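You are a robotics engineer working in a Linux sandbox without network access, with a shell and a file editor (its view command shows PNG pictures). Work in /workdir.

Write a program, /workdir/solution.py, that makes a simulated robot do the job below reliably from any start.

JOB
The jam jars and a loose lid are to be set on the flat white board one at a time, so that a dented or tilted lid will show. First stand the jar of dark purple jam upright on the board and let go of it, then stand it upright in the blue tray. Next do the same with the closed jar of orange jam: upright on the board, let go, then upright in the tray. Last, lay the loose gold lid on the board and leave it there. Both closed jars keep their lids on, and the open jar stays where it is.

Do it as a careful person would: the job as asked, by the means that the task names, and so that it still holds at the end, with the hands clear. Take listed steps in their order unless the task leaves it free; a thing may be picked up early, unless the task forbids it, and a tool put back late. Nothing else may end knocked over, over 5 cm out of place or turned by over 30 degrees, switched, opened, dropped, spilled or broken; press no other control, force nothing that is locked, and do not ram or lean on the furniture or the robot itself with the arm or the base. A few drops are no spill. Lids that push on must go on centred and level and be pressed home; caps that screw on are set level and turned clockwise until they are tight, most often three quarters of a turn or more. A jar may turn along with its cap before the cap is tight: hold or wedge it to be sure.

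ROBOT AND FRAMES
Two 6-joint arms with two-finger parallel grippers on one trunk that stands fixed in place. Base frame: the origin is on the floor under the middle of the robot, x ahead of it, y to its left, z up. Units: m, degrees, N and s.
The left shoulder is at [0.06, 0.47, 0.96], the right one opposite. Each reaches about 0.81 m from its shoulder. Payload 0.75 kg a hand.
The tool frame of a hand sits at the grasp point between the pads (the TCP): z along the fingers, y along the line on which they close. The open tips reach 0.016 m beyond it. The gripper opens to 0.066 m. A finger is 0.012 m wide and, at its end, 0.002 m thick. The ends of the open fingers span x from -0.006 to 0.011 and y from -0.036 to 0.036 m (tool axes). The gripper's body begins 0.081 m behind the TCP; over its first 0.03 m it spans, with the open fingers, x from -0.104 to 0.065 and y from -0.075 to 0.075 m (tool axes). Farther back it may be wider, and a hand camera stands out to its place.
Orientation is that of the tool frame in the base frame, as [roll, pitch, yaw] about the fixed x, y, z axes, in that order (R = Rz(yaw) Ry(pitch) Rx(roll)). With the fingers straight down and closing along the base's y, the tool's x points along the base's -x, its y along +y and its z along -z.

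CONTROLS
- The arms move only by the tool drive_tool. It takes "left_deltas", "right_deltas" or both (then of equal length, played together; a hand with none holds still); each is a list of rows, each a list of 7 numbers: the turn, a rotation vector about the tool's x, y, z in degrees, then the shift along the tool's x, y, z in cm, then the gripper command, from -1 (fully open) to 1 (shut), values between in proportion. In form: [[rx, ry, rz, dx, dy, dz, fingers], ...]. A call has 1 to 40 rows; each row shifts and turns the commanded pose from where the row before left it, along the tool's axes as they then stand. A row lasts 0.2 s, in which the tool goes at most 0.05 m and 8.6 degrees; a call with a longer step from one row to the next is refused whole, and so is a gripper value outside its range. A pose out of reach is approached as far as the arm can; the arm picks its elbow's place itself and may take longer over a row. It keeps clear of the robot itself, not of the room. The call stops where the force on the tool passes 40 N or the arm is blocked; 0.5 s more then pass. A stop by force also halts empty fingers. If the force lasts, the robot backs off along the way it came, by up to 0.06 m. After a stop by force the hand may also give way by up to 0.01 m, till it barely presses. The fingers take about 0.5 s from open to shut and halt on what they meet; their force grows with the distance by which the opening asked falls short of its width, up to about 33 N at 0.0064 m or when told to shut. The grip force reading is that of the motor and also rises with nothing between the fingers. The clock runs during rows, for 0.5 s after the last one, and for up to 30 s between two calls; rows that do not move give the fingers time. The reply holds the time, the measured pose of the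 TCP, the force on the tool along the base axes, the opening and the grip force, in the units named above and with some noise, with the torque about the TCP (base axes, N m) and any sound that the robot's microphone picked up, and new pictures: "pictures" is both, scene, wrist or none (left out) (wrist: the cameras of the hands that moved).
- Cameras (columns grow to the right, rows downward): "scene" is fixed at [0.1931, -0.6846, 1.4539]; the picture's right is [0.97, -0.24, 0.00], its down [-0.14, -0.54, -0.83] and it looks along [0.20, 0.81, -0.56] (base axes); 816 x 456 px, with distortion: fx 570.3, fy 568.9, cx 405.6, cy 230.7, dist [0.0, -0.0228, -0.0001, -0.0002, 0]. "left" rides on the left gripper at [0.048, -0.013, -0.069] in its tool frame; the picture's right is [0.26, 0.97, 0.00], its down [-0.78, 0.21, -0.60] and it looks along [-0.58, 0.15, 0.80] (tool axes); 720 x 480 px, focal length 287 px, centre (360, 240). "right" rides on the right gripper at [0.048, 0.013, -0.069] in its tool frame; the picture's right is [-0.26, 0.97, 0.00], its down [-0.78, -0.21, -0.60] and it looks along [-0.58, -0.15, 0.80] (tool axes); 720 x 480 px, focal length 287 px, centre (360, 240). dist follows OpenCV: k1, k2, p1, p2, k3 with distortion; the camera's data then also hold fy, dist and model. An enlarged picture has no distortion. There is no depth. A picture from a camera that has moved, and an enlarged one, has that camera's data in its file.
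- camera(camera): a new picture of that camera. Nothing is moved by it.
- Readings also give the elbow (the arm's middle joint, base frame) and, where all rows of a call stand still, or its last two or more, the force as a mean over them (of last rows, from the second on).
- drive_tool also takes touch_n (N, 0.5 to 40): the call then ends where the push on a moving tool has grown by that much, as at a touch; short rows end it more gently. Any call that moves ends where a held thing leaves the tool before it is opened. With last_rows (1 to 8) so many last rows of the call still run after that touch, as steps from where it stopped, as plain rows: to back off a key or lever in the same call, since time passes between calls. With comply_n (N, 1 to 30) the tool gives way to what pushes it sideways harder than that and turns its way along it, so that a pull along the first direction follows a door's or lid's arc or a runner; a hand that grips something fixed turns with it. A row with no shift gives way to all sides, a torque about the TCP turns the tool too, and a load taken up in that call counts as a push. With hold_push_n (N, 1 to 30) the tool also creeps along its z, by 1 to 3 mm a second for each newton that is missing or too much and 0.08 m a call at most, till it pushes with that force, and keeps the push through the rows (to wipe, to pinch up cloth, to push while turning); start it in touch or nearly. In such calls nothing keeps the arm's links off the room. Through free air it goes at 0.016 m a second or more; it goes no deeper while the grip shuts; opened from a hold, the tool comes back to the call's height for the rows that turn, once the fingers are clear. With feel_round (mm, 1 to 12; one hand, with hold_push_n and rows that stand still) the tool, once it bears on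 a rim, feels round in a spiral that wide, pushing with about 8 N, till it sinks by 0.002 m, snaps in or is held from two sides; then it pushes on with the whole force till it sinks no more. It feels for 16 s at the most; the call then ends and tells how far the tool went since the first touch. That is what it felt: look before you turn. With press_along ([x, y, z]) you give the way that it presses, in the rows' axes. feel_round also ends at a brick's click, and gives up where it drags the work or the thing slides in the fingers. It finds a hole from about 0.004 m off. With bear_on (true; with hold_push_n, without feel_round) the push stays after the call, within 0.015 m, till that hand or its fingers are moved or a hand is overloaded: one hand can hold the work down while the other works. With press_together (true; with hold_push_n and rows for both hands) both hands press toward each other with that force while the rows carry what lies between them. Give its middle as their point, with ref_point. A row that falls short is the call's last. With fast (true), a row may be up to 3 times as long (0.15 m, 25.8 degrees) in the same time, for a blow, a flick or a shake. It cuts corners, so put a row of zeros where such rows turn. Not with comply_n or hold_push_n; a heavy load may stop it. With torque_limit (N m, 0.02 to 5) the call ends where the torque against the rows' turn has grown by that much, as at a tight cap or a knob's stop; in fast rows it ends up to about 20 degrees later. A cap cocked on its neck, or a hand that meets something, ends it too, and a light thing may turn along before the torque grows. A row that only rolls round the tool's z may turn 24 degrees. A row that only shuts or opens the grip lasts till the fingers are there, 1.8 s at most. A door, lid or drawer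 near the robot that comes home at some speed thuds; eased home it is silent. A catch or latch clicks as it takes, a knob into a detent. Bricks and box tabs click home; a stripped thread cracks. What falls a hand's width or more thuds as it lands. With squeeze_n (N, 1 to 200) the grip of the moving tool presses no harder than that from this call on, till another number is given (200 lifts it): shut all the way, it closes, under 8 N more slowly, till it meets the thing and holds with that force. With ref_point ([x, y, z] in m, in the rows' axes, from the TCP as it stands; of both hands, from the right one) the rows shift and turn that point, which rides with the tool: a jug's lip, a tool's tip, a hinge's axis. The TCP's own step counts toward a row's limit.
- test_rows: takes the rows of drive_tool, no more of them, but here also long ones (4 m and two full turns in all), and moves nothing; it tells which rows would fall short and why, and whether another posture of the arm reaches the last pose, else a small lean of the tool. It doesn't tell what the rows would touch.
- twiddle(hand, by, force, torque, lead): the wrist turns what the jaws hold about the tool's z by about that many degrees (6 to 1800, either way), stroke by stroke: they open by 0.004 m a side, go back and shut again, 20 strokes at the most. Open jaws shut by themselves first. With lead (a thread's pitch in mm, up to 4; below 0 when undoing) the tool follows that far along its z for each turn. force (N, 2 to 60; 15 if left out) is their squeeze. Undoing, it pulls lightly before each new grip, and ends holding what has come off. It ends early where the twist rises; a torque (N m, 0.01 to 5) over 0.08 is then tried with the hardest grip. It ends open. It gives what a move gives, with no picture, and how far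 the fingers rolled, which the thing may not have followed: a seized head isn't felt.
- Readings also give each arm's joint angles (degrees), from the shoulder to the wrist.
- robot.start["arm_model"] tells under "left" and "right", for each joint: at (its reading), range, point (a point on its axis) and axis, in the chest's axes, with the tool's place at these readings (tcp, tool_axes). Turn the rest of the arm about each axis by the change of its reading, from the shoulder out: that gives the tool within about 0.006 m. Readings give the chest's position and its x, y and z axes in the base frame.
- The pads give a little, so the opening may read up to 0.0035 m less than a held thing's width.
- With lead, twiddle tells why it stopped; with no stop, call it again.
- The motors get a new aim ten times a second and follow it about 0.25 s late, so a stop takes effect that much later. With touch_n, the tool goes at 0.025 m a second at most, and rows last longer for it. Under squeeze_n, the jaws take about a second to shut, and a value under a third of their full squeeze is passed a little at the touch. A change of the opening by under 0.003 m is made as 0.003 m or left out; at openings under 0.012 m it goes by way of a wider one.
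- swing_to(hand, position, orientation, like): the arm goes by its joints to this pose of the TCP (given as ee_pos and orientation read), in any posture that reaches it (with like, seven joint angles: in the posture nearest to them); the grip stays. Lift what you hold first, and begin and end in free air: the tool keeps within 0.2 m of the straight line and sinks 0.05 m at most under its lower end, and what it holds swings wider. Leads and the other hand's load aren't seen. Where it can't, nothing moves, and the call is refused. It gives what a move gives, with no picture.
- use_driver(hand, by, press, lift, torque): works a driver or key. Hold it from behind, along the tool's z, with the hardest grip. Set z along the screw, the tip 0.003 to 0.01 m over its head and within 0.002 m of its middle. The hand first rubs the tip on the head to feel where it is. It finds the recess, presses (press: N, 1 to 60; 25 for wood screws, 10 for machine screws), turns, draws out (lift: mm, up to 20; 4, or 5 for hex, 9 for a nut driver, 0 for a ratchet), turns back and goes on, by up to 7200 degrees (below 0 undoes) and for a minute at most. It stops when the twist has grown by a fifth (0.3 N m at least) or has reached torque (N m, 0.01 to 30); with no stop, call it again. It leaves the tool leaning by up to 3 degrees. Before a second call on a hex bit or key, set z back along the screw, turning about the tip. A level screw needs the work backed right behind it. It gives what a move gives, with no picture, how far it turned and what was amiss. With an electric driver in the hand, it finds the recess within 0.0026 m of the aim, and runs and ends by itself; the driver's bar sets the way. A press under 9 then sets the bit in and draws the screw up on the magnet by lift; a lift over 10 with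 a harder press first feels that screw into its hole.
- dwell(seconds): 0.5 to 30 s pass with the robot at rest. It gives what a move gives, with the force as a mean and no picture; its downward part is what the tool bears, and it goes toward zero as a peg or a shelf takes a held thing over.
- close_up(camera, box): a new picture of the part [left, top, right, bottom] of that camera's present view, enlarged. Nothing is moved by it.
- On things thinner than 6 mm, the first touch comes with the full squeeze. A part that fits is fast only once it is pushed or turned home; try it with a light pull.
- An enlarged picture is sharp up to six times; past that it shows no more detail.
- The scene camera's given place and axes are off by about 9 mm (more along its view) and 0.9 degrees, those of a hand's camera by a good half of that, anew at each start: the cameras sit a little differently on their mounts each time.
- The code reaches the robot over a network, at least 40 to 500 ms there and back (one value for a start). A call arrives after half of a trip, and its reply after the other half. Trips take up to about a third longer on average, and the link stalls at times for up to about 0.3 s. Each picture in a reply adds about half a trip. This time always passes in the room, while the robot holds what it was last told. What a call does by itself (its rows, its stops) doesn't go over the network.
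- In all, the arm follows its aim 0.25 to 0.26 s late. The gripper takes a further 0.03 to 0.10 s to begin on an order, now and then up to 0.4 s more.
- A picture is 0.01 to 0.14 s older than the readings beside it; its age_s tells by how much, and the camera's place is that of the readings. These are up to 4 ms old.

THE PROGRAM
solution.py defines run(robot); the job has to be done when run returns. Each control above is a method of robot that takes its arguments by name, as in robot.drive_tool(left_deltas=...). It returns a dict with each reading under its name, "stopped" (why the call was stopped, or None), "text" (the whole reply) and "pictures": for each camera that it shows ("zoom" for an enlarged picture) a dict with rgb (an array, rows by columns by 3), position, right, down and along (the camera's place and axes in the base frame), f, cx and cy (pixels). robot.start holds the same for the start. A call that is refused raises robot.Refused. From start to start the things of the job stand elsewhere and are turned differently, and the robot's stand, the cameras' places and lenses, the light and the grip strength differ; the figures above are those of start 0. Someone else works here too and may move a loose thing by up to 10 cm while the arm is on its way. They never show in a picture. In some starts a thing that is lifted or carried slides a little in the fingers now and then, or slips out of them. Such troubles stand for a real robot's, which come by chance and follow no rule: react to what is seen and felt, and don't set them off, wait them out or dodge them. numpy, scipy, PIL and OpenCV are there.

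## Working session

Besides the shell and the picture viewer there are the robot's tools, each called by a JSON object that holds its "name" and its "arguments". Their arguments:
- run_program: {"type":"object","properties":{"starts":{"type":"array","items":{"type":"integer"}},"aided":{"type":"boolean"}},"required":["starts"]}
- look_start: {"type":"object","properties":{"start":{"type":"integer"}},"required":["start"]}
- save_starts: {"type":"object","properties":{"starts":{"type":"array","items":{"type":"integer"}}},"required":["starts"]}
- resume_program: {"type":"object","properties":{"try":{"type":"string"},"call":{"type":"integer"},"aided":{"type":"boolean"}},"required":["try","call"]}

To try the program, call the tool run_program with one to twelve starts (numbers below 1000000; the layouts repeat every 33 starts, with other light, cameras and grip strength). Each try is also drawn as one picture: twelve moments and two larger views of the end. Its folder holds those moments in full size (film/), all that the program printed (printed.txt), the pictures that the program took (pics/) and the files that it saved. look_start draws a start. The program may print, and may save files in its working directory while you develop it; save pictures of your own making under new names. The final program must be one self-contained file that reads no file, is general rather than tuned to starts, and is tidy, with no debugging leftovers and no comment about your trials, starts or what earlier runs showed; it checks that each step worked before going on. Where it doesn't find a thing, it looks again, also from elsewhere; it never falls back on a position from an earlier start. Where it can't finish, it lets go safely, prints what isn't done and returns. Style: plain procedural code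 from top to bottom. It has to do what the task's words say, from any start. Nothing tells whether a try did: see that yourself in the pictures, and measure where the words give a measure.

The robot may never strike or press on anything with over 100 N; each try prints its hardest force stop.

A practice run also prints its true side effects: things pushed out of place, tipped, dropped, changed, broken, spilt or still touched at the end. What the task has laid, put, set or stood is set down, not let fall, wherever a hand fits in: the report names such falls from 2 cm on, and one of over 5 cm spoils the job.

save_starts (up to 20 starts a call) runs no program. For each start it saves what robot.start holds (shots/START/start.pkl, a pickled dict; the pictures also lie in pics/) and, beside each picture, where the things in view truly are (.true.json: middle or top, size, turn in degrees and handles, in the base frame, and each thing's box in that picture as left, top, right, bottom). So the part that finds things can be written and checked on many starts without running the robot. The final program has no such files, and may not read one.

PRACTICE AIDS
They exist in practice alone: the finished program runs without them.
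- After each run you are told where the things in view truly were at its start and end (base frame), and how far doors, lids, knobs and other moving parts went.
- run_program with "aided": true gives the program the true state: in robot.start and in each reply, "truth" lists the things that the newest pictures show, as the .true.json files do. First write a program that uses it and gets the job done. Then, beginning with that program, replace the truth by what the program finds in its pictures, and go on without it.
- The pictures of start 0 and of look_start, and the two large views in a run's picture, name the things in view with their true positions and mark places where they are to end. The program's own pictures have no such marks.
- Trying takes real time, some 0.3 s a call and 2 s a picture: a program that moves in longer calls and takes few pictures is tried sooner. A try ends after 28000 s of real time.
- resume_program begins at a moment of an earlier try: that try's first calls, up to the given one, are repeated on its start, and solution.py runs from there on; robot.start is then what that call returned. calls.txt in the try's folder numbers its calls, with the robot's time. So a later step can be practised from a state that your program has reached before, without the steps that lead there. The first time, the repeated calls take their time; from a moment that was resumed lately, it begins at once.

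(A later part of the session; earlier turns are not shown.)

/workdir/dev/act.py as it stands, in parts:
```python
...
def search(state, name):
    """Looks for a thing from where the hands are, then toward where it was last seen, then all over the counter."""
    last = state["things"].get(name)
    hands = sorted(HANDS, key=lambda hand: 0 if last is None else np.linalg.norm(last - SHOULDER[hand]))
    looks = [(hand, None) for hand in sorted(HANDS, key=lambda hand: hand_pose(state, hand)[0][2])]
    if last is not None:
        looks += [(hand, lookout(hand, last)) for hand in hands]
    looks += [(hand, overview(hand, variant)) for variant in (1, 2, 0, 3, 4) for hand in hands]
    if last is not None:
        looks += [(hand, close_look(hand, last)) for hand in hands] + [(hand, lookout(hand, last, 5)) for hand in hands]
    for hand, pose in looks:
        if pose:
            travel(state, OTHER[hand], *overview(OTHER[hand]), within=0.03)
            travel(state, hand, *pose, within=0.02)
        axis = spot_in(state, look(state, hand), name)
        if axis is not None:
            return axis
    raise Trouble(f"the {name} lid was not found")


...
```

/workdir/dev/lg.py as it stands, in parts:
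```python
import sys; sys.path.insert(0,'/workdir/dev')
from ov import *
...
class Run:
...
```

{"name": "run_program", "arguments": {"starts": [99,100,101,102,104,106,108,111,115,120,124,127], "aided": true}}

```text
start 99: the program ran to its end; ended at 597 s after 519 calls; force stops 0; side effects: jam jar tipped; jam jar was dropped, not set down; picture: runs/016_start99/film.png
truly, at the start (base frame, m): blueberry jam jar middle [0.32, 0.224, 0.891], turned -178.0 degrees; melamine offcut middle [0.38, 0.05, 0.847], turned 90.0 degrees; hardware kit tray middle [0.575, 0.097, 0.859], turned 159.0 degrees; apricot jam jar middle [0.483, -0.132, 0.891], turned -18.0 degrees; lid middle [0.39, -0.22, 0.847], turned 90.0 degrees; lid middle [0.32, 0.224, 0.939], turned -178.0 degrees; lid middle [0.483, -0.132, 0.939], turned -18.0 degrees; apricot jam jar middle [0.557, -0.255, 0.891], turned 164.0 degrees
truly, at the end (base frame, m): melamine offcut middle [0.377, 0.05, 0.847], turned 90.0 degrees; hardware kit tray middle [0.575, 0.097, 0.859], turned 159.0 degrees; apricot jam jar middle [0.483, -0.132, 0.891], turned -18.0 degrees; lid middle [0.39, -0.22, 0.847], turned 90.0 degrees; lid middle [0.483, -0.132, 0.939], turned -18.0 degrees; fan heater heat dial middle [0.53, 0.585, 1.073], turned to 0.0 degrees (shut 0.0, open 120.0); apricot jam jar middle [0.557, -0.255, 0.891], turned 164.0 degrees
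truly, parts that move: fan heater heat dial turns from 0 (shut) to 120 (open) degrees: 0 at the start, 0 to 0 on the way, 0 at the end; vanity unit left door turns from 0 (shut) to 100 (open) degrees: 0 at the start, 0 to 0 on the way, 0 at the end
Trying again: the left hand lost what it held
Trying again: the left hand lost what it held
Trying again: the left hand lost what it held
Trying again: the purple lid was not found
Trying again: the purple lid was not found
Stopped: the purple lid was not found
Not done: the purple jar to the tray
Not done: the orange jar to the board
Not done: the orange jar to the tray
Not done: the loose lid to the board

start 100: the program ran to its end; ended at 1045 s after 886 calls; force stops 0; side effects: kit tray was pushed out of place; picture: runs/016_start100/film.png
truly, at the start (base frame, m): blueberry jam jar middle [0.386, 0.269, 0.891], turned -12.0 degrees; melamine offcut middle [0.353, 0.079, 0.847], turned -76.0 degrees; hardware kit tray middle [0.597, 0.073, 0.859], turned 101.0 degrees; apricot jam jar middle [0.363, -0.105, 0.891], turned 162.0 degrees; lid middle [0.39, -0.22, 0.847], turned 90.0 degrees; lid middle [0.363, -0.105, 0.939], turned 162.0 degrees; lid middle [0.386, 0.269, 0.939], turned -12.0 degrees; apricot jam jar middle [0.54, -0.235, 0.891], turned -93.0 degrees
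truly, at the end (base frame, m): blueberry jam jar middle [0.604, 0.103, 0.895], turned -113.0 degrees; melamine offcut middle [0.339, 0.08, 0.847], turned -78.0 degrees; hardware kit tray middle [0.673, 0.063, 0.859], turned 96.0 degrees; apricot jam jar middle [0.586, 0.013, 0.895], turned 58.0 degrees; lid middle [0.328, 0.083, 0.862], turned 117.0 degrees; apricot jam jar middle [0.54, -0.235, 0.891], turned -93.0 degrees
truly, parts that move: fan heater heat dial turns from 0 (shut) to 120 (open) degrees: 0 at the start, 0 to 0 on the way, 0 at the end; vanity unit right door turns from 0 (shut) to 100 (open) degrees: 0 at the start, 0 to 0 on the way, 0 at the end; cutlery unit top drawer slides from 0 (shut) to 400 (open) mm: 0 at the start, 0 to 0 on the way, 0 at the end; vanity unit left door turns from 0 (shut) to 100 (open) degrees: 0 at the start, 0 to 0 on the way, 0 at the end
Trying again: the left hand lost what it held
Trying again: the left hand lost what it held
Trying again: the left hand lost what it held
Trying again: the right hand lost what it held
Trying again: the right hand lost what it held
Done.

start 101: the program ran to its end; ended at 1130 s after 985 calls; force stops 7, the hardest at 40 N; side effects: offcut on the floor; offcut was pushed out of place; picture: runs/016_start101/film.png
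truly, at the start (base frame, m): blueberry jam jar middle [0.44, 0.231, 0.891], turned 73.0 degrees; melamine offcut middle [0.445, 0.1, 0.847], turned -175.0 degrees; hardware kit tray middle [0.673, 0.052, 0.859], turned -9.0 degrees; apricot jam jar middle [0.43, -0.086, 0.891], turned 95.0 degrees; lid middle [0.44, -0.22, 0.847], turned 90.0 degrees; lid middle [0.44, 0.231, 0.939], turned 73.0 degrees; lid middle [0.43, -0.086, 0.939], turned 95.0 degrees; apricot jam jar middle [0.557, -0.225, 0.891], turned 146.0 degrees
truly, at the end (base frame, m): blueberry jam jar middle [0.646, 0.139, 0.895], turned -156.0 degrees; melamine offcut middle [0.135, 0.211, 0.049], turned -172.0 degrees; hardware kit tray middle [0.675, 0.052, 0.859], turned -9.0 degrees; apricot jam jar middle [0.62, -0.015, 0.895], turned -55.0 degrees; lid middle [0.449, 0.097, 0.847], turned 128.0 degrees; apricot jam jar middle [0.557, -0.225, 0.891], turned 146.0 degrees; fan heater heat dial middle [0.582, 0.587, 1.073], turned to 0.0 degrees (shut 0.0, open 120.0)
truly, parts that move: fan heater heat dial turns from 0 (shut) to 120 (open) degrees: 0 at the start, 0 to 0 on the way, 0 at the end; bin unit upper drawer slides from 0 (shut) to 400 (open) mm: 0 at the start, 0 to 0 on the way, 0 at the end; vanity unit right door turns from 0 (shut) to 100 (open) degrees: 0 at the start, 0 to 0 on the way, 0 at the end; vanity unit left door turns from 0 (shut) to 100 (open) degrees: 0 at the start, 0 to 0 on the way, 0 at the end
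Trying again: the left hand lost what it held
Trying again: the left hand lost what it held
Trying again: the right hand lost what it held
Trying again: the left hand lost what it held
Done.

start 102: the program ran to its end; ended at 555 s after 482 calls; force stops 0; side effects: jam jar tipped; jam jar was dropped, not set down; picture: runs/016_start102/film.png
truly, at the start (base frame, m): blueberry jam jar middle [0.383, 0.274, 0.891], turned -110.0 degrees; melamine offcut middle [0.35, 0.087, 0.847], turned 62.0 degrees; hardware kit tray middle [0.64, 0.091, 0.859], turned -19.0 degrees; apricot jam jar middle [0.364, -0.06, 0.891], turned -14.0 degrees; lid middle [0.39, -0.22, 0.847], turned 90.0 degrees; lid middle [0.383, 0.274, 0.939], turned -110.0 degrees; lid middle [0.364, -0.06, 0.939], turned -14.0 degrees; apricot jam jar middle [0.484, -0.205, 0.891], turned -77.0 degrees; fan heater heat dial middle [0.53, 0.585, 1.073], turned to 0.0 degrees (shut 0.0, open 120.0)
truly, at the end (base frame, m): blueberry jam jar middle [0.651, 0.183, 0.878], turned -109.0 degrees; melamine offcut middle [0.35, 0.087, 0.847], turned 62.0 degrees; hardware kit tray middle [0.641, 0.092, 0.859], turned -19.0 degrees; apricot jam jar middle [0.364, -0.06, 0.891], turned -14.0 degrees; lid middle [0.39, -0.22, 0.847], turned 90.0 degrees; lid middle [0.364, -0.06, 0.939], turned -14.0 degrees; apricot jam jar middle [0.484, -0.205, 0.891], turned -77.0 degrees
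truly, parts that move: fan heater heat dial turns from 0 (shut) to 120 (open) degrees: 0 at the start, 0 to 0 on the way, 0 at the end; vanity unit left door turns from 0 (shut) to 100 (open) degrees: 0 at the start, 0 to 0 on the way, 0 at the end
Trying again: the left hand lost what it held
Trying again: the left hand lost what it held
Trying again: the purple lid was not found
Trying again: the purple lid was not found
Stopped: the purple lid was not found
Not done: the purple jar to the tray
Not done: the orange jar to the board
Not done: the orange jar to the tray
Not done: the loose lid to the board

start 104: the program ran to its end; ended at 411 s after 316 calls; force stops 0; side effects: jam jar tipped; jam jar was dropped, not set down; picture: runs/016_start104/film.png
truly, at the start (base frame, m): blueberry jam jar middle [0.299, 0.086, 0.891], turned 0.0 degrees; melamine offcut middle [0.298, -0.029, 0.847], turned 175.0 degrees; hardware kit tray middle [0.551, -0.003, 0.859], turned -135.0 degrees; apricot jam jar middle [0.31, -0.145, 0.891], turned 20.0 degrees; lid middle [0.34, -0.27, 0.847], turned 90.0 degrees; lid middle [0.299, 0.086, 0.939], turned 0.0 degrees; lid middle [0.31, -0.145, 0.939], turned 20.0 degrees; apricot jam jar middle [0.46, -0.294, 0.891], turned 134.0 degrees
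truly, at the end (base frame, m): blueberry jam jar middle [0.793, -0.464, 0.875], turned 142.0 degrees; melamine offcut middle [0.295, -0.029, 0.847], turned 174.0 degrees; hardware kit tray middle [0.551, -0.003, 0.859], turned -135.0 degrees; apricot jam jar middle [0.306, -0.15, 0.891], turned 23.0 degrees; lid middle [0.34, -0.27, 0.847], turned 90.0 degrees; lid middle [0.306, -0.15, 0.939], turned 23.0 degrees; apricot jam jar middle [0.46, -0.295, 0.891], turned 134.0 degrees; fan heater middle [0.48, 0.6, 0.965], turned -90.0 degrees
truly, parts that move: fan heater heat dial turns from 0 (shut) to 120 (open) degrees: 0 at the start, 0 to 0 on the way, 0 at the end; vanity unit left door turns from 0 (shut) to 100 (open) degrees: 0 at the start, 0 to 0 on the way, 0 at the end
Trying again: the left hand lost what it held
Trying again: the left hand lost what it held
Trying again: no hand can reach the lid of the fallen purple jar
Trying again: no hand can reach the lid of the fallen purple jar
Stopped: no hand can reach the lid of the fallen purple jar
Not done: the purple jar to the tray
Not done: the orange jar to the board
Not done: the orange jar to the tray
Not done: the loose lid to the board

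start 106: the program ran to its end; ended at 625 s after 478 calls; force stops 0; side effects: jam jar tipped; jam jar was dropped, not set down; picture: runs/016_start106/film.png
truly, at the start (base frame, m): blueberry jam jar middle [0.443, 0.268, 0.891], turned -70.0 degrees; melamine offcut middle [0.339, 0.14, 0.847], turned -160.0 degrees; hardware kit tray middle [0.631, 0.197, 0.859], turned -172.0 degrees; apricot jam jar middle [0.478, -0.075, 0.891], turned 176.0 degrees; lid middle [0.39, -0.12, 0.847], turned 90.0 degrees; lid middle [0.478, -0.075, 0.939], turned 176.0 degrees; lid middle [0.443, 0.268, 0.939], turned -71.0 degrees; apricot jam jar middle [0.619, -0.156, 0.891], turned -29.0 degrees
truly, at the end (base frame, m): blueberry jam jar middle [0.452, 0.574, 0.875], turned 82.0 degrees; melamine offcut middle [0.335, 0.135, 0.847], turned -160.0 degrees; hardware kit tray middle [0.632, 0.197, 0.859], turned -172.0 degrees; apricot jam jar middle [0.478, -0.075, 0.891], turned 176.0 degrees; lid middle [0.39, -0.12, 0.847], turned 90.0 degrees; lid middle [0.478, -0.075, 0.939], turned 176.0 degrees; cleaning sponge middle [0.46, -0.47, 0.856]; lid middle [0.404, 0.581, 0.876], turned 83.0 degrees
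truly, parts that move: fan heater heat dial turns from 0 (shut) to 120 (open) degrees: 0 at the start, 0 to 0 on the way, 0 at the end
Trying again: the left hand lost what it held
Trying again: the left hand lost what it held
Trying again: the left hand lost what it held
Trying again: the left hand lost what it held
Trying again: the purple lid was not found
Trying again: the purple lid was not found
Stopped: the purple lid was not found
Not done: the purple jar to the tray
Not done: the orange jar to the board
Not done: the orange jar to the tray
Not done: the loose lid to the board

start 108: the program ran to its end; ended at 365 s after 331 calls; force stops 0; side effects: jam jar tipped; jam jar was dropped, not set down; picture: runs/016_start108/film.png
truly, at the start (base frame, m): blueberry jam jar middle [0.354, 0.237, 0.891], turned 101.0 degrees; melamine offcut middle [0.339, 0.056, 0.847], turned 144.0 degrees; hardware kit tray middle [0.617, 0.038, 0.859], turned 50.0 degrees; apricot jam jar middle [0.361, -0.084, 0.891], turned -26.0 degrees; lid middle [0.39, -0.22, 0.847], turned 90.0 degrees; lid middle [0.361, -0.084, 0.939], turned -26.0 degrees; lid middle [0.354, 0.237, 0.939], turned 101.0 degrees; apricot jam jar middle [0.481, -0.278, 0.891], turned 67.0 degrees
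truly, at the end (base frame, m): blueberry jam jar middle [0.556, 0.011, 0.878], turned -130.0 degrees; melamine offcut middle [0.339, 0.056, 0.847], turned 144.0 degrees; hardware kit tray middle [0.62, 0.036, 0.859], turned 50.0 degrees; apricot jam jar middle [0.361, -0.084, 0.891], turned -26.0 degrees; lid middle [0.39, -0.22, 0.847], turned 90.0 degrees; lid middle [0.361, -0.084, 0.939], turned -26.0 degrees; apricot jam jar middle [0.481, -0.278, 0.891], turned 67.0 degrees; fan heater heat dial middle [0.53, 0.585, 1.073], turned to 0.0 degrees (shut 0.0, open 120.0)
truly, parts that move: fan heater heat dial turns from 0 (shut) to 120 (open) degrees: 0 at the start, 0 to 0 on the way, 0 at the end; vanity unit left door turns from 0 (shut) to 100 (open) degrees: 0 at the start, 0 to 0 on the way, 0 at the end
Trying again: the left hand lost what it held
Trying again: the left hand lost what it held
Trying again: no hand can reach the lid of the fallen purple jar
Trying again: no hand can reach the lid of the fallen purple jar
Stopped: no hand can reach the lid of the fallen purple jar
Not done: the purple jar to the tray
Not done: the orange jar to the board
Not done: the orange jar to the tray
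Not done: the loose lid to the board

start 111: the program ran to its end; ended at 1018 s after 979 calls; force stops 0; side effects: jam jar tipped; jam jar was dropped, not set down; picture: runs/016_start111/film.png
truly, at the start (base frame, m): blueberry jam jar middle [0.407, 0.303, 0.891], turned -101.0 degrees; melamine offcut middle [0.344, 0.158, 0.847], turned 163.0 degrees; hardware kit tray middle [0.669, 0.13, 0.859], turned -125.0 degrees; apricot jam jar middle [0.378, 0.021, 0.891], turned 116.0 degrees; lid middle [0.39, -0.12, 0.847], turned 90.0 degrees; lid middle [0.378, 0.021, 0.939], turned 116.0 degrees; lid middle [0.407, 0.303, 0.939], turned -101.0 degrees; apricot jam jar middle [0.485, -0.149, 0.891], turned 170.0 degrees; fan heater heat dial middle [0.53, 0.685, 1.073], turned to 0.0 degrees (shut 0.0, open 120.0)
truly, at the end (base frame, m): blueberry jam jar middle [0.653, 0.235, 0.895], turned -77.0 degrees; melamine offcut middle [0.336, 0.147, 0.847], turned 159.0 degrees; hardware kit tray middle [0.685, 0.154, 0.859], turned -127.0 degrees; apricot jam jar middle [0.685, 0.164, 0.878], turned 141.0 degrees; lid middle [0.39, -0.12, 0.847], turned 90.0 degrees; apricot jam jar middle [0.485, -0.149, 0.891], turned 170.0 degrees; cleaning sponge middle [0.46, -0.47, 0.856]
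truly, parts that move: fan heater heat dial turns from 0 (shut) to 120 (open) degrees: 0 at the start, 0 to 0 on the way, 0 at the end; vanity unit left door turns from 0 (shut) to 100 (open) degrees: 0 at the start, 0 to 0 on the way, 0 at the end
Trying again: the left hand lost what it held
Trying again: the left hand lost what it held
Trying again: the left hand lost what it held
Trying again: the left hand did not line up with the fallen orange jar
Trying again: the left hand lost what it held
Trying again: the left hand lost what it held
Trying again: the fallen orange jar is not where it was
Trying again: the orange lid was not found
Trying again: the orange lid was not found
Stopped: the orange lid was not found
Not done: the orange jar to the tray
Not done: the loose lid to the board

start 115: the program ran to its end; ended at 374 s after 362 calls; force stops 5, the hardest at 40 N; side effects: jam jar tipped; jam jar was dropped, not set down; picture: runs/016_start115/film.png
truly, at the start (base frame, m): blueberry jam jar middle [0.429, 0.224, 0.891], turned 14.0 degrees; melamine offcut middle [0.405, -0.016, 0.847], turned 129.0 degrees; hardware kit tray middle [0.665, 0.07, 0.859], turned -149.0 degrees; apricot jam jar middle [0.446, -0.17, 0.891], turned -124.0 degrees; lid middle [0.44, -0.27, 0.847], turned 90.0 degrees; lid middle [0.446, -0.17, 0.939], turned -124.0 degrees; lid middle [0.429, 0.224, 0.939], turned 14.0 degrees; apricot jam jar middle [0.556, -0.254, 0.891], turned -114.0 degrees
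truly, at the end (base frame, m): blueberry jam jar middle [0.548, -0.053, 0.875], turned -34.0 degrees; melamine offcut middle [0.397, -0.031, 0.847], turned 127.0 degrees; hardware kit tray middle [0.68, 0.076, 0.859], turned -145.0 degrees; apricot jam jar middle [0.446, -0.17, 0.891], turned -124.0 degrees; lid middle [0.44, -0.27, 0.847], turned 90.0 degrees; lid middle [0.446, -0.17, 0.939], turned -124.0 degrees; apricot jam jar middle [0.556, -0.254, 0.891], turned -114.0 degrees; lid middle [0.521, -0.093, 0.876], turned -34.0 degrees
truly, parts that move: fan heater heat dial turns from 0 (shut) to 120 (open) degrees: 0 at the start, 0 to 0 on the way, 0 at the end
Trying again: the left hand lost what it held
Trying again: the left hand lost what it held
Trying again: no hand can reach the lid of the fallen purple jar
Trying again: no hand can reach the lid of the fallen purple jar
Stopped: no hand can reach the lid of the fallen purple jar
Not done: the purple jar to the tray
Not done: the orange jar to the board
Not done: the orange jar to the tray
Not done: the loose lid to the board

start 120: the program ran to its end; ended at 925 s after 894 calls; force stops 3, the hardest at 40 N; side effects: none; picture: runs/016_start120/film.png
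truly, at the start (base frame, m): blueberry jam jar middle [0.407, 0.352, 0.891], turned -54.0 degrees; melamine offcut middle [0.355, 0.104, 0.847], turned -125.0 degrees; hardware kit tray middle [0.641, 0.176, 0.859], turned 145.0 degrees; apricot jam jar middle [0.389, -0.044, 0.891], turned -64.0 degrees; lid middle [0.39, -0.17, 0.847], turned 90.0 degrees; lid middle [0.389, -0.044, 0.939], turned -64.0 degrees; lid middle [0.407, 0.352, 0.939], turned -54.0 degrees; apricot jam jar middle [0.493, -0.164, 0.891], turned -60.0 degrees
truly, at the end (base frame, m): blueberry jam jar middle [0.652, 0.268, 0.895], turned -120.0 degrees; melamine offcut middle [0.355, 0.104, 0.847], turned -125.0 degrees; hardware kit tray middle [0.646, 0.182, 0.859], turned 144.0 degrees; apricot jam jar middle [0.594, 0.147, 0.895], turned 152.0 degrees; lid middle [0.358, 0.105, 0.862], turned 99.0 degrees; apricot jam jar middle [0.493, -0.164, 0.891], turned -60.0 degrees; lid middle [0.594, 0.147, 0.943], turned 152.0 degrees; fan heater heat dial middle [0.53, 0.635, 1.073], turned to 0.0 degrees (shut 0.0, open 120.0); cleaning sponge middle [0.46, -0.52, 0.856]
truly, parts that move: fan heater heat dial turns from 0 (shut) to 120 (open) degrees: 0 at the start, 0 to 0 on the way, 0 at the end; vanity unit left door turns from 0 (shut) to 100 (open) degrees: 0 at the start, 0 to 0 on the way, 0 at the end; vanity unit right door turns from 0 (shut) to 100 (open) degrees: 0 at the start, 0 to 0 on the way, -0 at the end; cutlery unit top drawer slides from 0 (shut) to 400 (open) mm: 0 at the start, 0 to 0 on the way, 0 at the end
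Trying again: the left hand lost what it held
Trying again: the left hand lost what it held
Trying again: the left hand lost what it held
Trying again: the left hand lost what it held
Trying again: the left hand lost what it held
Trying again: the orange lid is not where it was
Trying again: the left hand lost what it held
Done.

start 124: the program ran to its end; ended at 812 s after 787 calls; force stops 0; side effects: none; picture: runs/016_start124/film.png
truly, at the start (base frame, m): blueberry jam jar middle [0.436, 0.295, 0.891], turned -146.0 degrees; melamine offcut middle [0.322, 0.136, 0.847], turned 79.0 degrees; hardware kit tray middle [0.564, 0.056, 0.859], turned -36.0 degrees; apricot jam jar middle [0.319, -0.091, 0.891], turned -42.0 degrees; lid middle [0.34, -0.22, 0.847], turned 90.0 degrees; lid middle [0.319, -0.091, 0.939], turned -42.0 degrees; lid middle [0.436, 0.295, 0.939], turned -146.0 degrees; apricot jam jar middle [0.57, -0.249, 0.891], turned 137.0 degrees; fan heater heat dial middle [0.48, 0.585, 1.073], turned to 0.0 degrees (shut 0.0, open 120.0)
truly, at the end (base frame, m): blueberry jam jar middle [0.579, 0.143, 0.895], turned -135.0 degrees; melamine offcut middle [0.322, 0.136, 0.847], turned 79.0 degrees; hardware kit tray middle [0.585, 0.05, 0.859], turned -37.0 degrees; apricot jam jar middle [0.518, 0.031, 0.895], turned -158.0 degrees; lid middle [0.323, 0.14, 0.862], turned 91.0 degrees; fan heater heat dial middle [0.48, 0.585, 1.073], turned to 0.0 degrees (shut 0.0, open 120.0); lid middle [0.579, 0.143, 0.943], turned -135.0 degrees; apricot jam jar middle [0.57, -0.249, 0.891], turned 137.0 degrees; lid middle [0.518, 0.031, 0.943], turned -158.0 degrees
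truly, parts that move: fan heater heat dial turns from 0 (shut) to 120 (open) degrees: 0 at the start, 0 to 0 on the way, 0 at the end; bin unit upper drawer slides from 0 (shut) to 400 (open) mm: 0 at the start, 0 to 0 on the way, 0 at the end; vanity unit right door turns from 0 (shut) to 100 (open) degrees: 0 at the start, 0 to 0 on the way, 0 at the end; cutlery unit top drawer slides from 0 (shut) to 400 (open) mm: 0 at the start, 0 to 0 on the way, 0 at the end; vanity unit left door turns from 0 (shut) to 100 (open) degrees: 0 at the start, 0 to 0 on the way, 0 at the end
Trying again: the left hand lost what it held
Trying again: the left hand lost what it held
Trying again: the left hand lost what it held
Trying again: the left hand lost what it held
Trying again: the left hand lost what it held
Trying again: the right hand lost what it held
Trying again: the left hand lost what it held
Done.

start 127: the program ran to its end; ended at 269 s after 239 calls; force stops 0; side effects: offcut tipped; jam jar tipped; offcut was pushed out of place; offcut is still touched; jam jar was dropped, not set down; picture: runs/016_start127/film.png
truly, at the start (base frame, m): blueberry jam jar middle [0.334, 0.189, 0.891], turned -2.0 degrees; melamine offcut middle [0.31, -0.018, 0.847], turned 69.0 degrees; hardware kit tray middle [0.565, 0.093, 0.859], turned -53.0 degrees; apricot jam jar middle [0.391, -0.17, 0.891], turned -163.0 degrees; lid middle [0.34, -0.27, 0.847], turned 90.0 degrees; lid middle [0.391, -0.17, 0.939], turned -163.0 degrees; lid middle [0.334, 0.189, 0.939], turned -2.0 degrees; apricot jam jar middle [0.498, -0.282, 0.891], turned 67.0 degrees
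truly, at the end (base frame, m): blueberry jam jar middle [0.39, -0.088, 0.875], turned -55.0 degrees; melamine offcut middle [0.2, -0.024, 0.81], turned 90.0 degrees; hardware kit tray middle [0.568, 0.094, 0.859], turned -53.0 degrees; apricot jam jar middle [0.391, -0.17, 0.891], turned -163.0 degrees; lid middle [0.34, -0.27, 0.847], turned 90.0 degrees; lid middle [0.391, -0.17, 0.939], turned -163.0 degrees; lid middle [0.352, -0.118, 0.876], turned -55.0 degrees; apricot jam jar middle [0.498, -0.282, 0.891], turned 67.0 degrees
truly, parts that move: fan heater heat dial turns from 0 (shut) to 120 (open) degrees: 0 at the start, 0 to 0 on the way, 0 at the end
Trying again: the left hand lost what it held
Trying again: the left hand lost what it held
Trying again: no hand can reach the lid of the fallen purple jar
Trying again: no hand can reach the lid of the fallen purple jar
Stopped: no hand can reach the lid of the fallen purple jar
Not done: the purple jar to the tray
Not done: the orange jar to the board
Not done: the orange jar to the tray
Not done: the loose lid to the board
```

```bash
cd /workdir
cat > dev/drops.py <<'E'
import sys,re,glob,numpy as np
def T(l): 
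    d={}
    for m in re.finditer(r'(blu|apr|mel|har|lid) (\[[^\]]*\]) t(\w+)',l): d.setdefault(m.group(1),[]).append((np.array(eval(m.group(2))),m.group(3)))
    return d
for f in sorted(glob.glob(f'/workdir/runs/{sys.argv[1]}/trace.txt')):
    L=open(f).read().split('\n'); print('==',f.split('/')[-2]); last={}
    for k,l in enumerate(L):
        if '!! deliver' in l and 'lost' in l or '!! swing' in l:
            pre=[x for x in L[max(0,k-5):k] if 'DROP' in x]; at=[x for x in L[:k] if ' cmd ' in x][-1]; at=re.search(r'at (\[[^\]]*\])',at).group(1)
            nm=[x for x in L[:k] if '>> transfer' in x][-1].split('(, ')[1][:-1]
            j=next((i for i in range(k,len(L)) if '  search ->' in L[i] or '!! search' in L[i] or '  search  ->' in L[i]),k)
            tr=next((x for x in L[j:] if 'TRUTH' in x),'') if '!!' not in L[j] else next(x for x in L[k:] if 'TRUTH' in x); d=T(tr)
            c=d.get('blu' if nm[0]=='p' else 'apr',[]); c=min(c,key=lambda e:np.linalg.norm(e[0]-eval(at))) if c else None
            lid=[x for x,_ in d.get('lid',[]) if c and abs(np.linalg.norm(x-c[0])-.048)<.003]
            print(' ',l.split()[0],nm,pre[0].split(') ')[1] if pre else 'REAL','|',c and (c[0].tolist(),c[1]),((lid[0]-c[0])/.048).round(1).tolist() if lid and c[1] not in('0','1') else '','NOTFOUND' if '!!' in L[j] else '')
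        elif '!!' in l and not any(w in l for w in('carry_to','transfer')): print('     ',l.split()[0],re.sub(r'.*Trouble','',l)[:70])
        elif '   swing_upright' in l: print('      swung')
E
python3 dev/drops.py '016_*' | uniq -f1
```

```text
== 016_start100
  122.2 purple, board board -14 tray -61 h 30 | ([0.471, 0.195, 0.875], '90') [0.9, 0.4, 0.0] 
      swung
  300.6 purple, tray REAL | ([0.356, 0.081, 0.907], '0')  
  335.6 purple, tray board -16 tray -51 h 54 | ([0.476, 0.101, 0.89], '68') [0.9, 0.2, 0.4] 
      swung
  543.0 orange, board board 0 tray -182 h 30 | ([0.37, -0.079, 0.875], '90') [0.3, -1.0, 0.0] 
      swung
  770.3 orange, tray board -137 tray 1 h 54 | ([0.456, -0.047, 0.875], '90') [-1.0, -0.1, 0.0] 
      swung
== 016_start101
  106.2 purple, board board -13 tray -147 h 30 | ([0.441, 0.185, 0.891], '0')  
  188.9 purple, tray board -50 tray -25 h 54 | ([0.505, 0.503, 0.874], '90') [-1.0, 0.0, 0.0] 
      swung
  390.2 orange, board board -2 tray -131 h 30 | ([0.454, -0.026, 0.875], '90') [0.1, -1.0, 0.0] 
      swung
  572.5 orange, tray board -48 tray -7 h 54 | ([0.515, 0.037, 0.875], '90') [-1.0, 0.1, 0.0] 
      swung
== 016_start102
  97.7 purple, board board -5 tray -188 h 30 | ([0.408, 0.244, 0.875], '90') [0.4, 0.9, 0.0] 
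      swung
  248.7 purple, tray board -162 tray 17 h 54 | ([0.652, 0.185, 0.879], '90') [0.9, -0.3, 0.0] NOTFOUND
      348.0 ('the purple lid was not found')
== 016_start104
  132.2 purple, board board -1 tray -89 h 30 | ([0.287, 0.103, 0.875], '90') [-0.1, 1.0, 0.0] 
      swung
  349.8 purple, tray board -36 tray 4 h 54 | ([0.69, -0.377, 0.875], '92')  
      364.8 ('no hand can reach the lid of the fallen purple jar')
== 016_start106
  109.6 purple, board REAL | ([0.439, 0.273, 0.891], '0')  
  144.0 purple, board board -12 tray -121 h 30 | ([0.434, 0.206, 0.891], '0')  
  232.8 purple, tray REAL | ([0.462, 0.205, 0.891], '0')  
  264.9 purple, tray board -133 tray -4 h 54 | ([0.445, 0.524, 0.875], '90') [-1.0, 0.1, 0.0] 
      385.6 ('the purple lid was not found')
== 016_start108
  128.0 purple, board board 1 tray -125 h 30 | ([0.382, 0.191, 0.875], '90') [0.4, 0.9, 0.0] 
      swung
  286.7 purple, tray board -147 tray 5 h 54 | ([0.556, 0.011, 0.878], '91') [0.8, -0.6, 0.0] 
      305.7 ('no hand can reach the lid of the fallen purple jar')
== 016_start111
  96.0 purple, board board -2 tray -165 h 30 | ([0.377, 0.22, 0.891], '0')  
  187.8 purple, tray board -125 tray -8 h 54 | ([0.464, 0.22, 0.875], '90') [-0.8, 0.6, 0.0] 
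      swung
  329.5 orange, board board 2 tray -96 h 30 | ([0.495, 0.084, 0.875], '90') [0.8, -0.6, 0.0] 
      382.7 ('the left hand did not line up with the fallen orange jar')
      swung
  548.2 orange, tray REAL | ([0.493, 0.075, 0.875], '90') [0.7, -0.7, 0.0] 
      swung
  659.6 orange, tray board -238 tray 26 h 54 | ([0.685, 0.164, 0.878], '91') [0.6, 0.8, 0.0] 
      724.9 ('the fallen orange jar is not where it was')
      818.3 ('the orange lid was not found')
== 016_start115
  108.6 purple, board board -19 tray -117 h 30 | ([0.433, 0.058, 0.897], '23') [0.3, 0.3, 0.9] 
      swung
  300.5 purple, tray board -121 tray -5 h 54 | ([0.591, -0.081, 0.875], '90') [-0.6, -0.8, 0.0] 
      317.7 ('no hand can reach the lid of the fallen purple jar')
== 016_start120
  117.3 purple, board board -10 tray -129 h 30 | ([0.461, 0.239, 0.875], '90') [0.5, 0.9, 0.0] 
      swung
  261.8 purple, tray board -14 tray -66 h 49 | ([0.495, 0.073, 0.874], '90') [0.8, -0.6, 0.0] 
      swung
  390.4 purple, tray REAL | ([0.49, 0.029, 0.891], '0')  
  489.3 orange, board board -1 tray -141 h 30 | ([0.442, -0.007, 0.875], '90') [0.8, -0.6, 0.0] 
      swung
  656.3 orange, tray board -99 tray -2 h 54 | ([0.523, 0.101, 0.932], '6') [0.1, 0.1, 1.0] 
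      664.9 ('the orange lid is not where it was')
      swung
  795.4 orange, tray REAL | ([0.524, 0.048, 0.891], '0')  
== 016_start124
  114.9 purple, board board -1 tray -114 h 30 | ([0.464, 0.389, 0.874], '91') [1.0, 0.1, -0.0] 
      swung
  279.2 purple, tray board -152 tray 13 h 54 | ([0.491, 0.239, 0.875], '90') [-0.8, 0.6, 0.0] 
  315.5 purple, tray REAL | ([0.48, 0.262, 0.891], '0')  
  343.4 purple, tray REAL | ([0.479, 0.262, 0.891], '0')  
  427.6 orange, board board 3 tray -103 h 30 | ([0.323, -0.038, 0.875], '90') [0.0, -1.0, 0.0] 
  484.8 orange, board REAL | ([0.329, -0.038, 0.891], '0')  
  573.2 orange, tray board 3 tray -104 h 36 | ([0.391, 0.35, 0.875], '90') [1.0, 0.3, 0.0] 
      swung
== 016_start127
  111.9 purple, board board -9 tray -86 h 30 | ([0.33, 0.094, 0.891], '0')  
  214.1 purple, tray board -55 tray -2 h 54 | ([0.39, -0.088, 0.875], '90') [-0.8, -0.6, 0.0] 
      242.4 ('no hand can reach the lid of the fallen purple jar')
== 016_start99
  101.5 purple, board REAL | ([0.324, 0.22, 0.891], '0')  
  134.8 purple, board board -1 tray -114 h 30 | ([0.35, 0.214, 0.875], '90') [-0.0, 1.0, 0.0] 
      swung
  280.8 purple, tray board -9 tray -18 h 54 | ([0.272, -0.006, 0.873], '96') [-0.7, 0.7, -0.1] NOTFOUND
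      381.8 ('the purple lid was not found')
```

```bash
cd /workdir
for r in 101 127; do echo == $r; grep TRUTH runs/016_start$r/trace.txt | python3 -c "
import sys,re
last=None
for l in sys.stdin:
    m=re.search(r'mel (\[[^\]]*\]) t(\w+)',l); s=m.group(0) if m else 'mel -'
    if s!=last: print(l.split()[0],s,end=' | ')
    last=s
"; echo; done; python3 - <<'E'
import sys; sys.path.insert(0,'/workdir/dev')
from lg import *
for r in('016_start101','016_start127'):
    R=Run(r); last=None
    for p in R.P:
        m=[t for t in p['truth'] if t['name'][:3]=='mel']
        if m and (last is None or np.linalg.norm(np.subtract(m[0]['centre'],last))>.004): last=m[0]['centre']; print(r,p['hand'][0],p['n'],p['read']['time_s'],last)
        if m: seen=p['n'],p['read']['time_s']
    print('last seen',seen)
E
```

```text
== 101
69.8 mel [0.445, 0.1, 0.847] t0 | 572.5 mel [0.229, 0.224, 0.224] t53 | 573.6 mel [0.128, 0.198, 0.054] t4 | 581.9 mel [0.128, 0.199, 0.054] t5 | 756.0 mel [0.129, 0.201, 0.054] t12 | 762.9 mel [0.133, 0.208, 0.051] t33 | 820.9 mel [0.134, 0.208, 0.05] t33 | 862.6 mel [0.134, 0.209, 0.05] t33 | 970.1 mel [0.134, 0.21, 0.05] t32 | 990.7 mel [0.134, 0.21, 0.049] t32 | 1025.5 mel [0.135, 0.21, 0.049] t32 | 1088.6 mel [0.135, 0.211, 0.049] t32 | 
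== 127
70.8 mel [0.31, -0.018, 0.847] t0 | 214.1 mel [0.199, -0.024, 0.81] t62 | 232.3 mel [0.2, -0.024, 0.81] t62 | 
016_start101 l 4 5.1 [0.445, 0.1, 0.847]
016_start101 l 517 573.6 [0.128, 0.198, 0.054]
016_start101 r 671 762.9 [0.133, 0.208, 0.051]
016_start101 r 927 1065.6 [0.135, 0.211, 0.049]
last seen (983, 1125.9)
016_start127 l 4 5.0 [0.31, -0.018, 0.847]
016_start127 l 195 215.1 [0.2, -0.024, 0.81]
last seen (237, 263.3)
```

```bash
cd /workdir && wc -l dev/act.py dev/vision.py && ls runs | tail -20
```

```text
 1103 dev/act.py
  566 dev/vision.py
 1669 total
015_start56
015_start57
015_start58
015_start61
015_start62
015_start64
015_start70
015_start84
016_start100
016_start101
016_start102
016_start104
016_start106
016_start108
016_start111
016_start115
016_start120
016_start124
016_start127
016_start99
```

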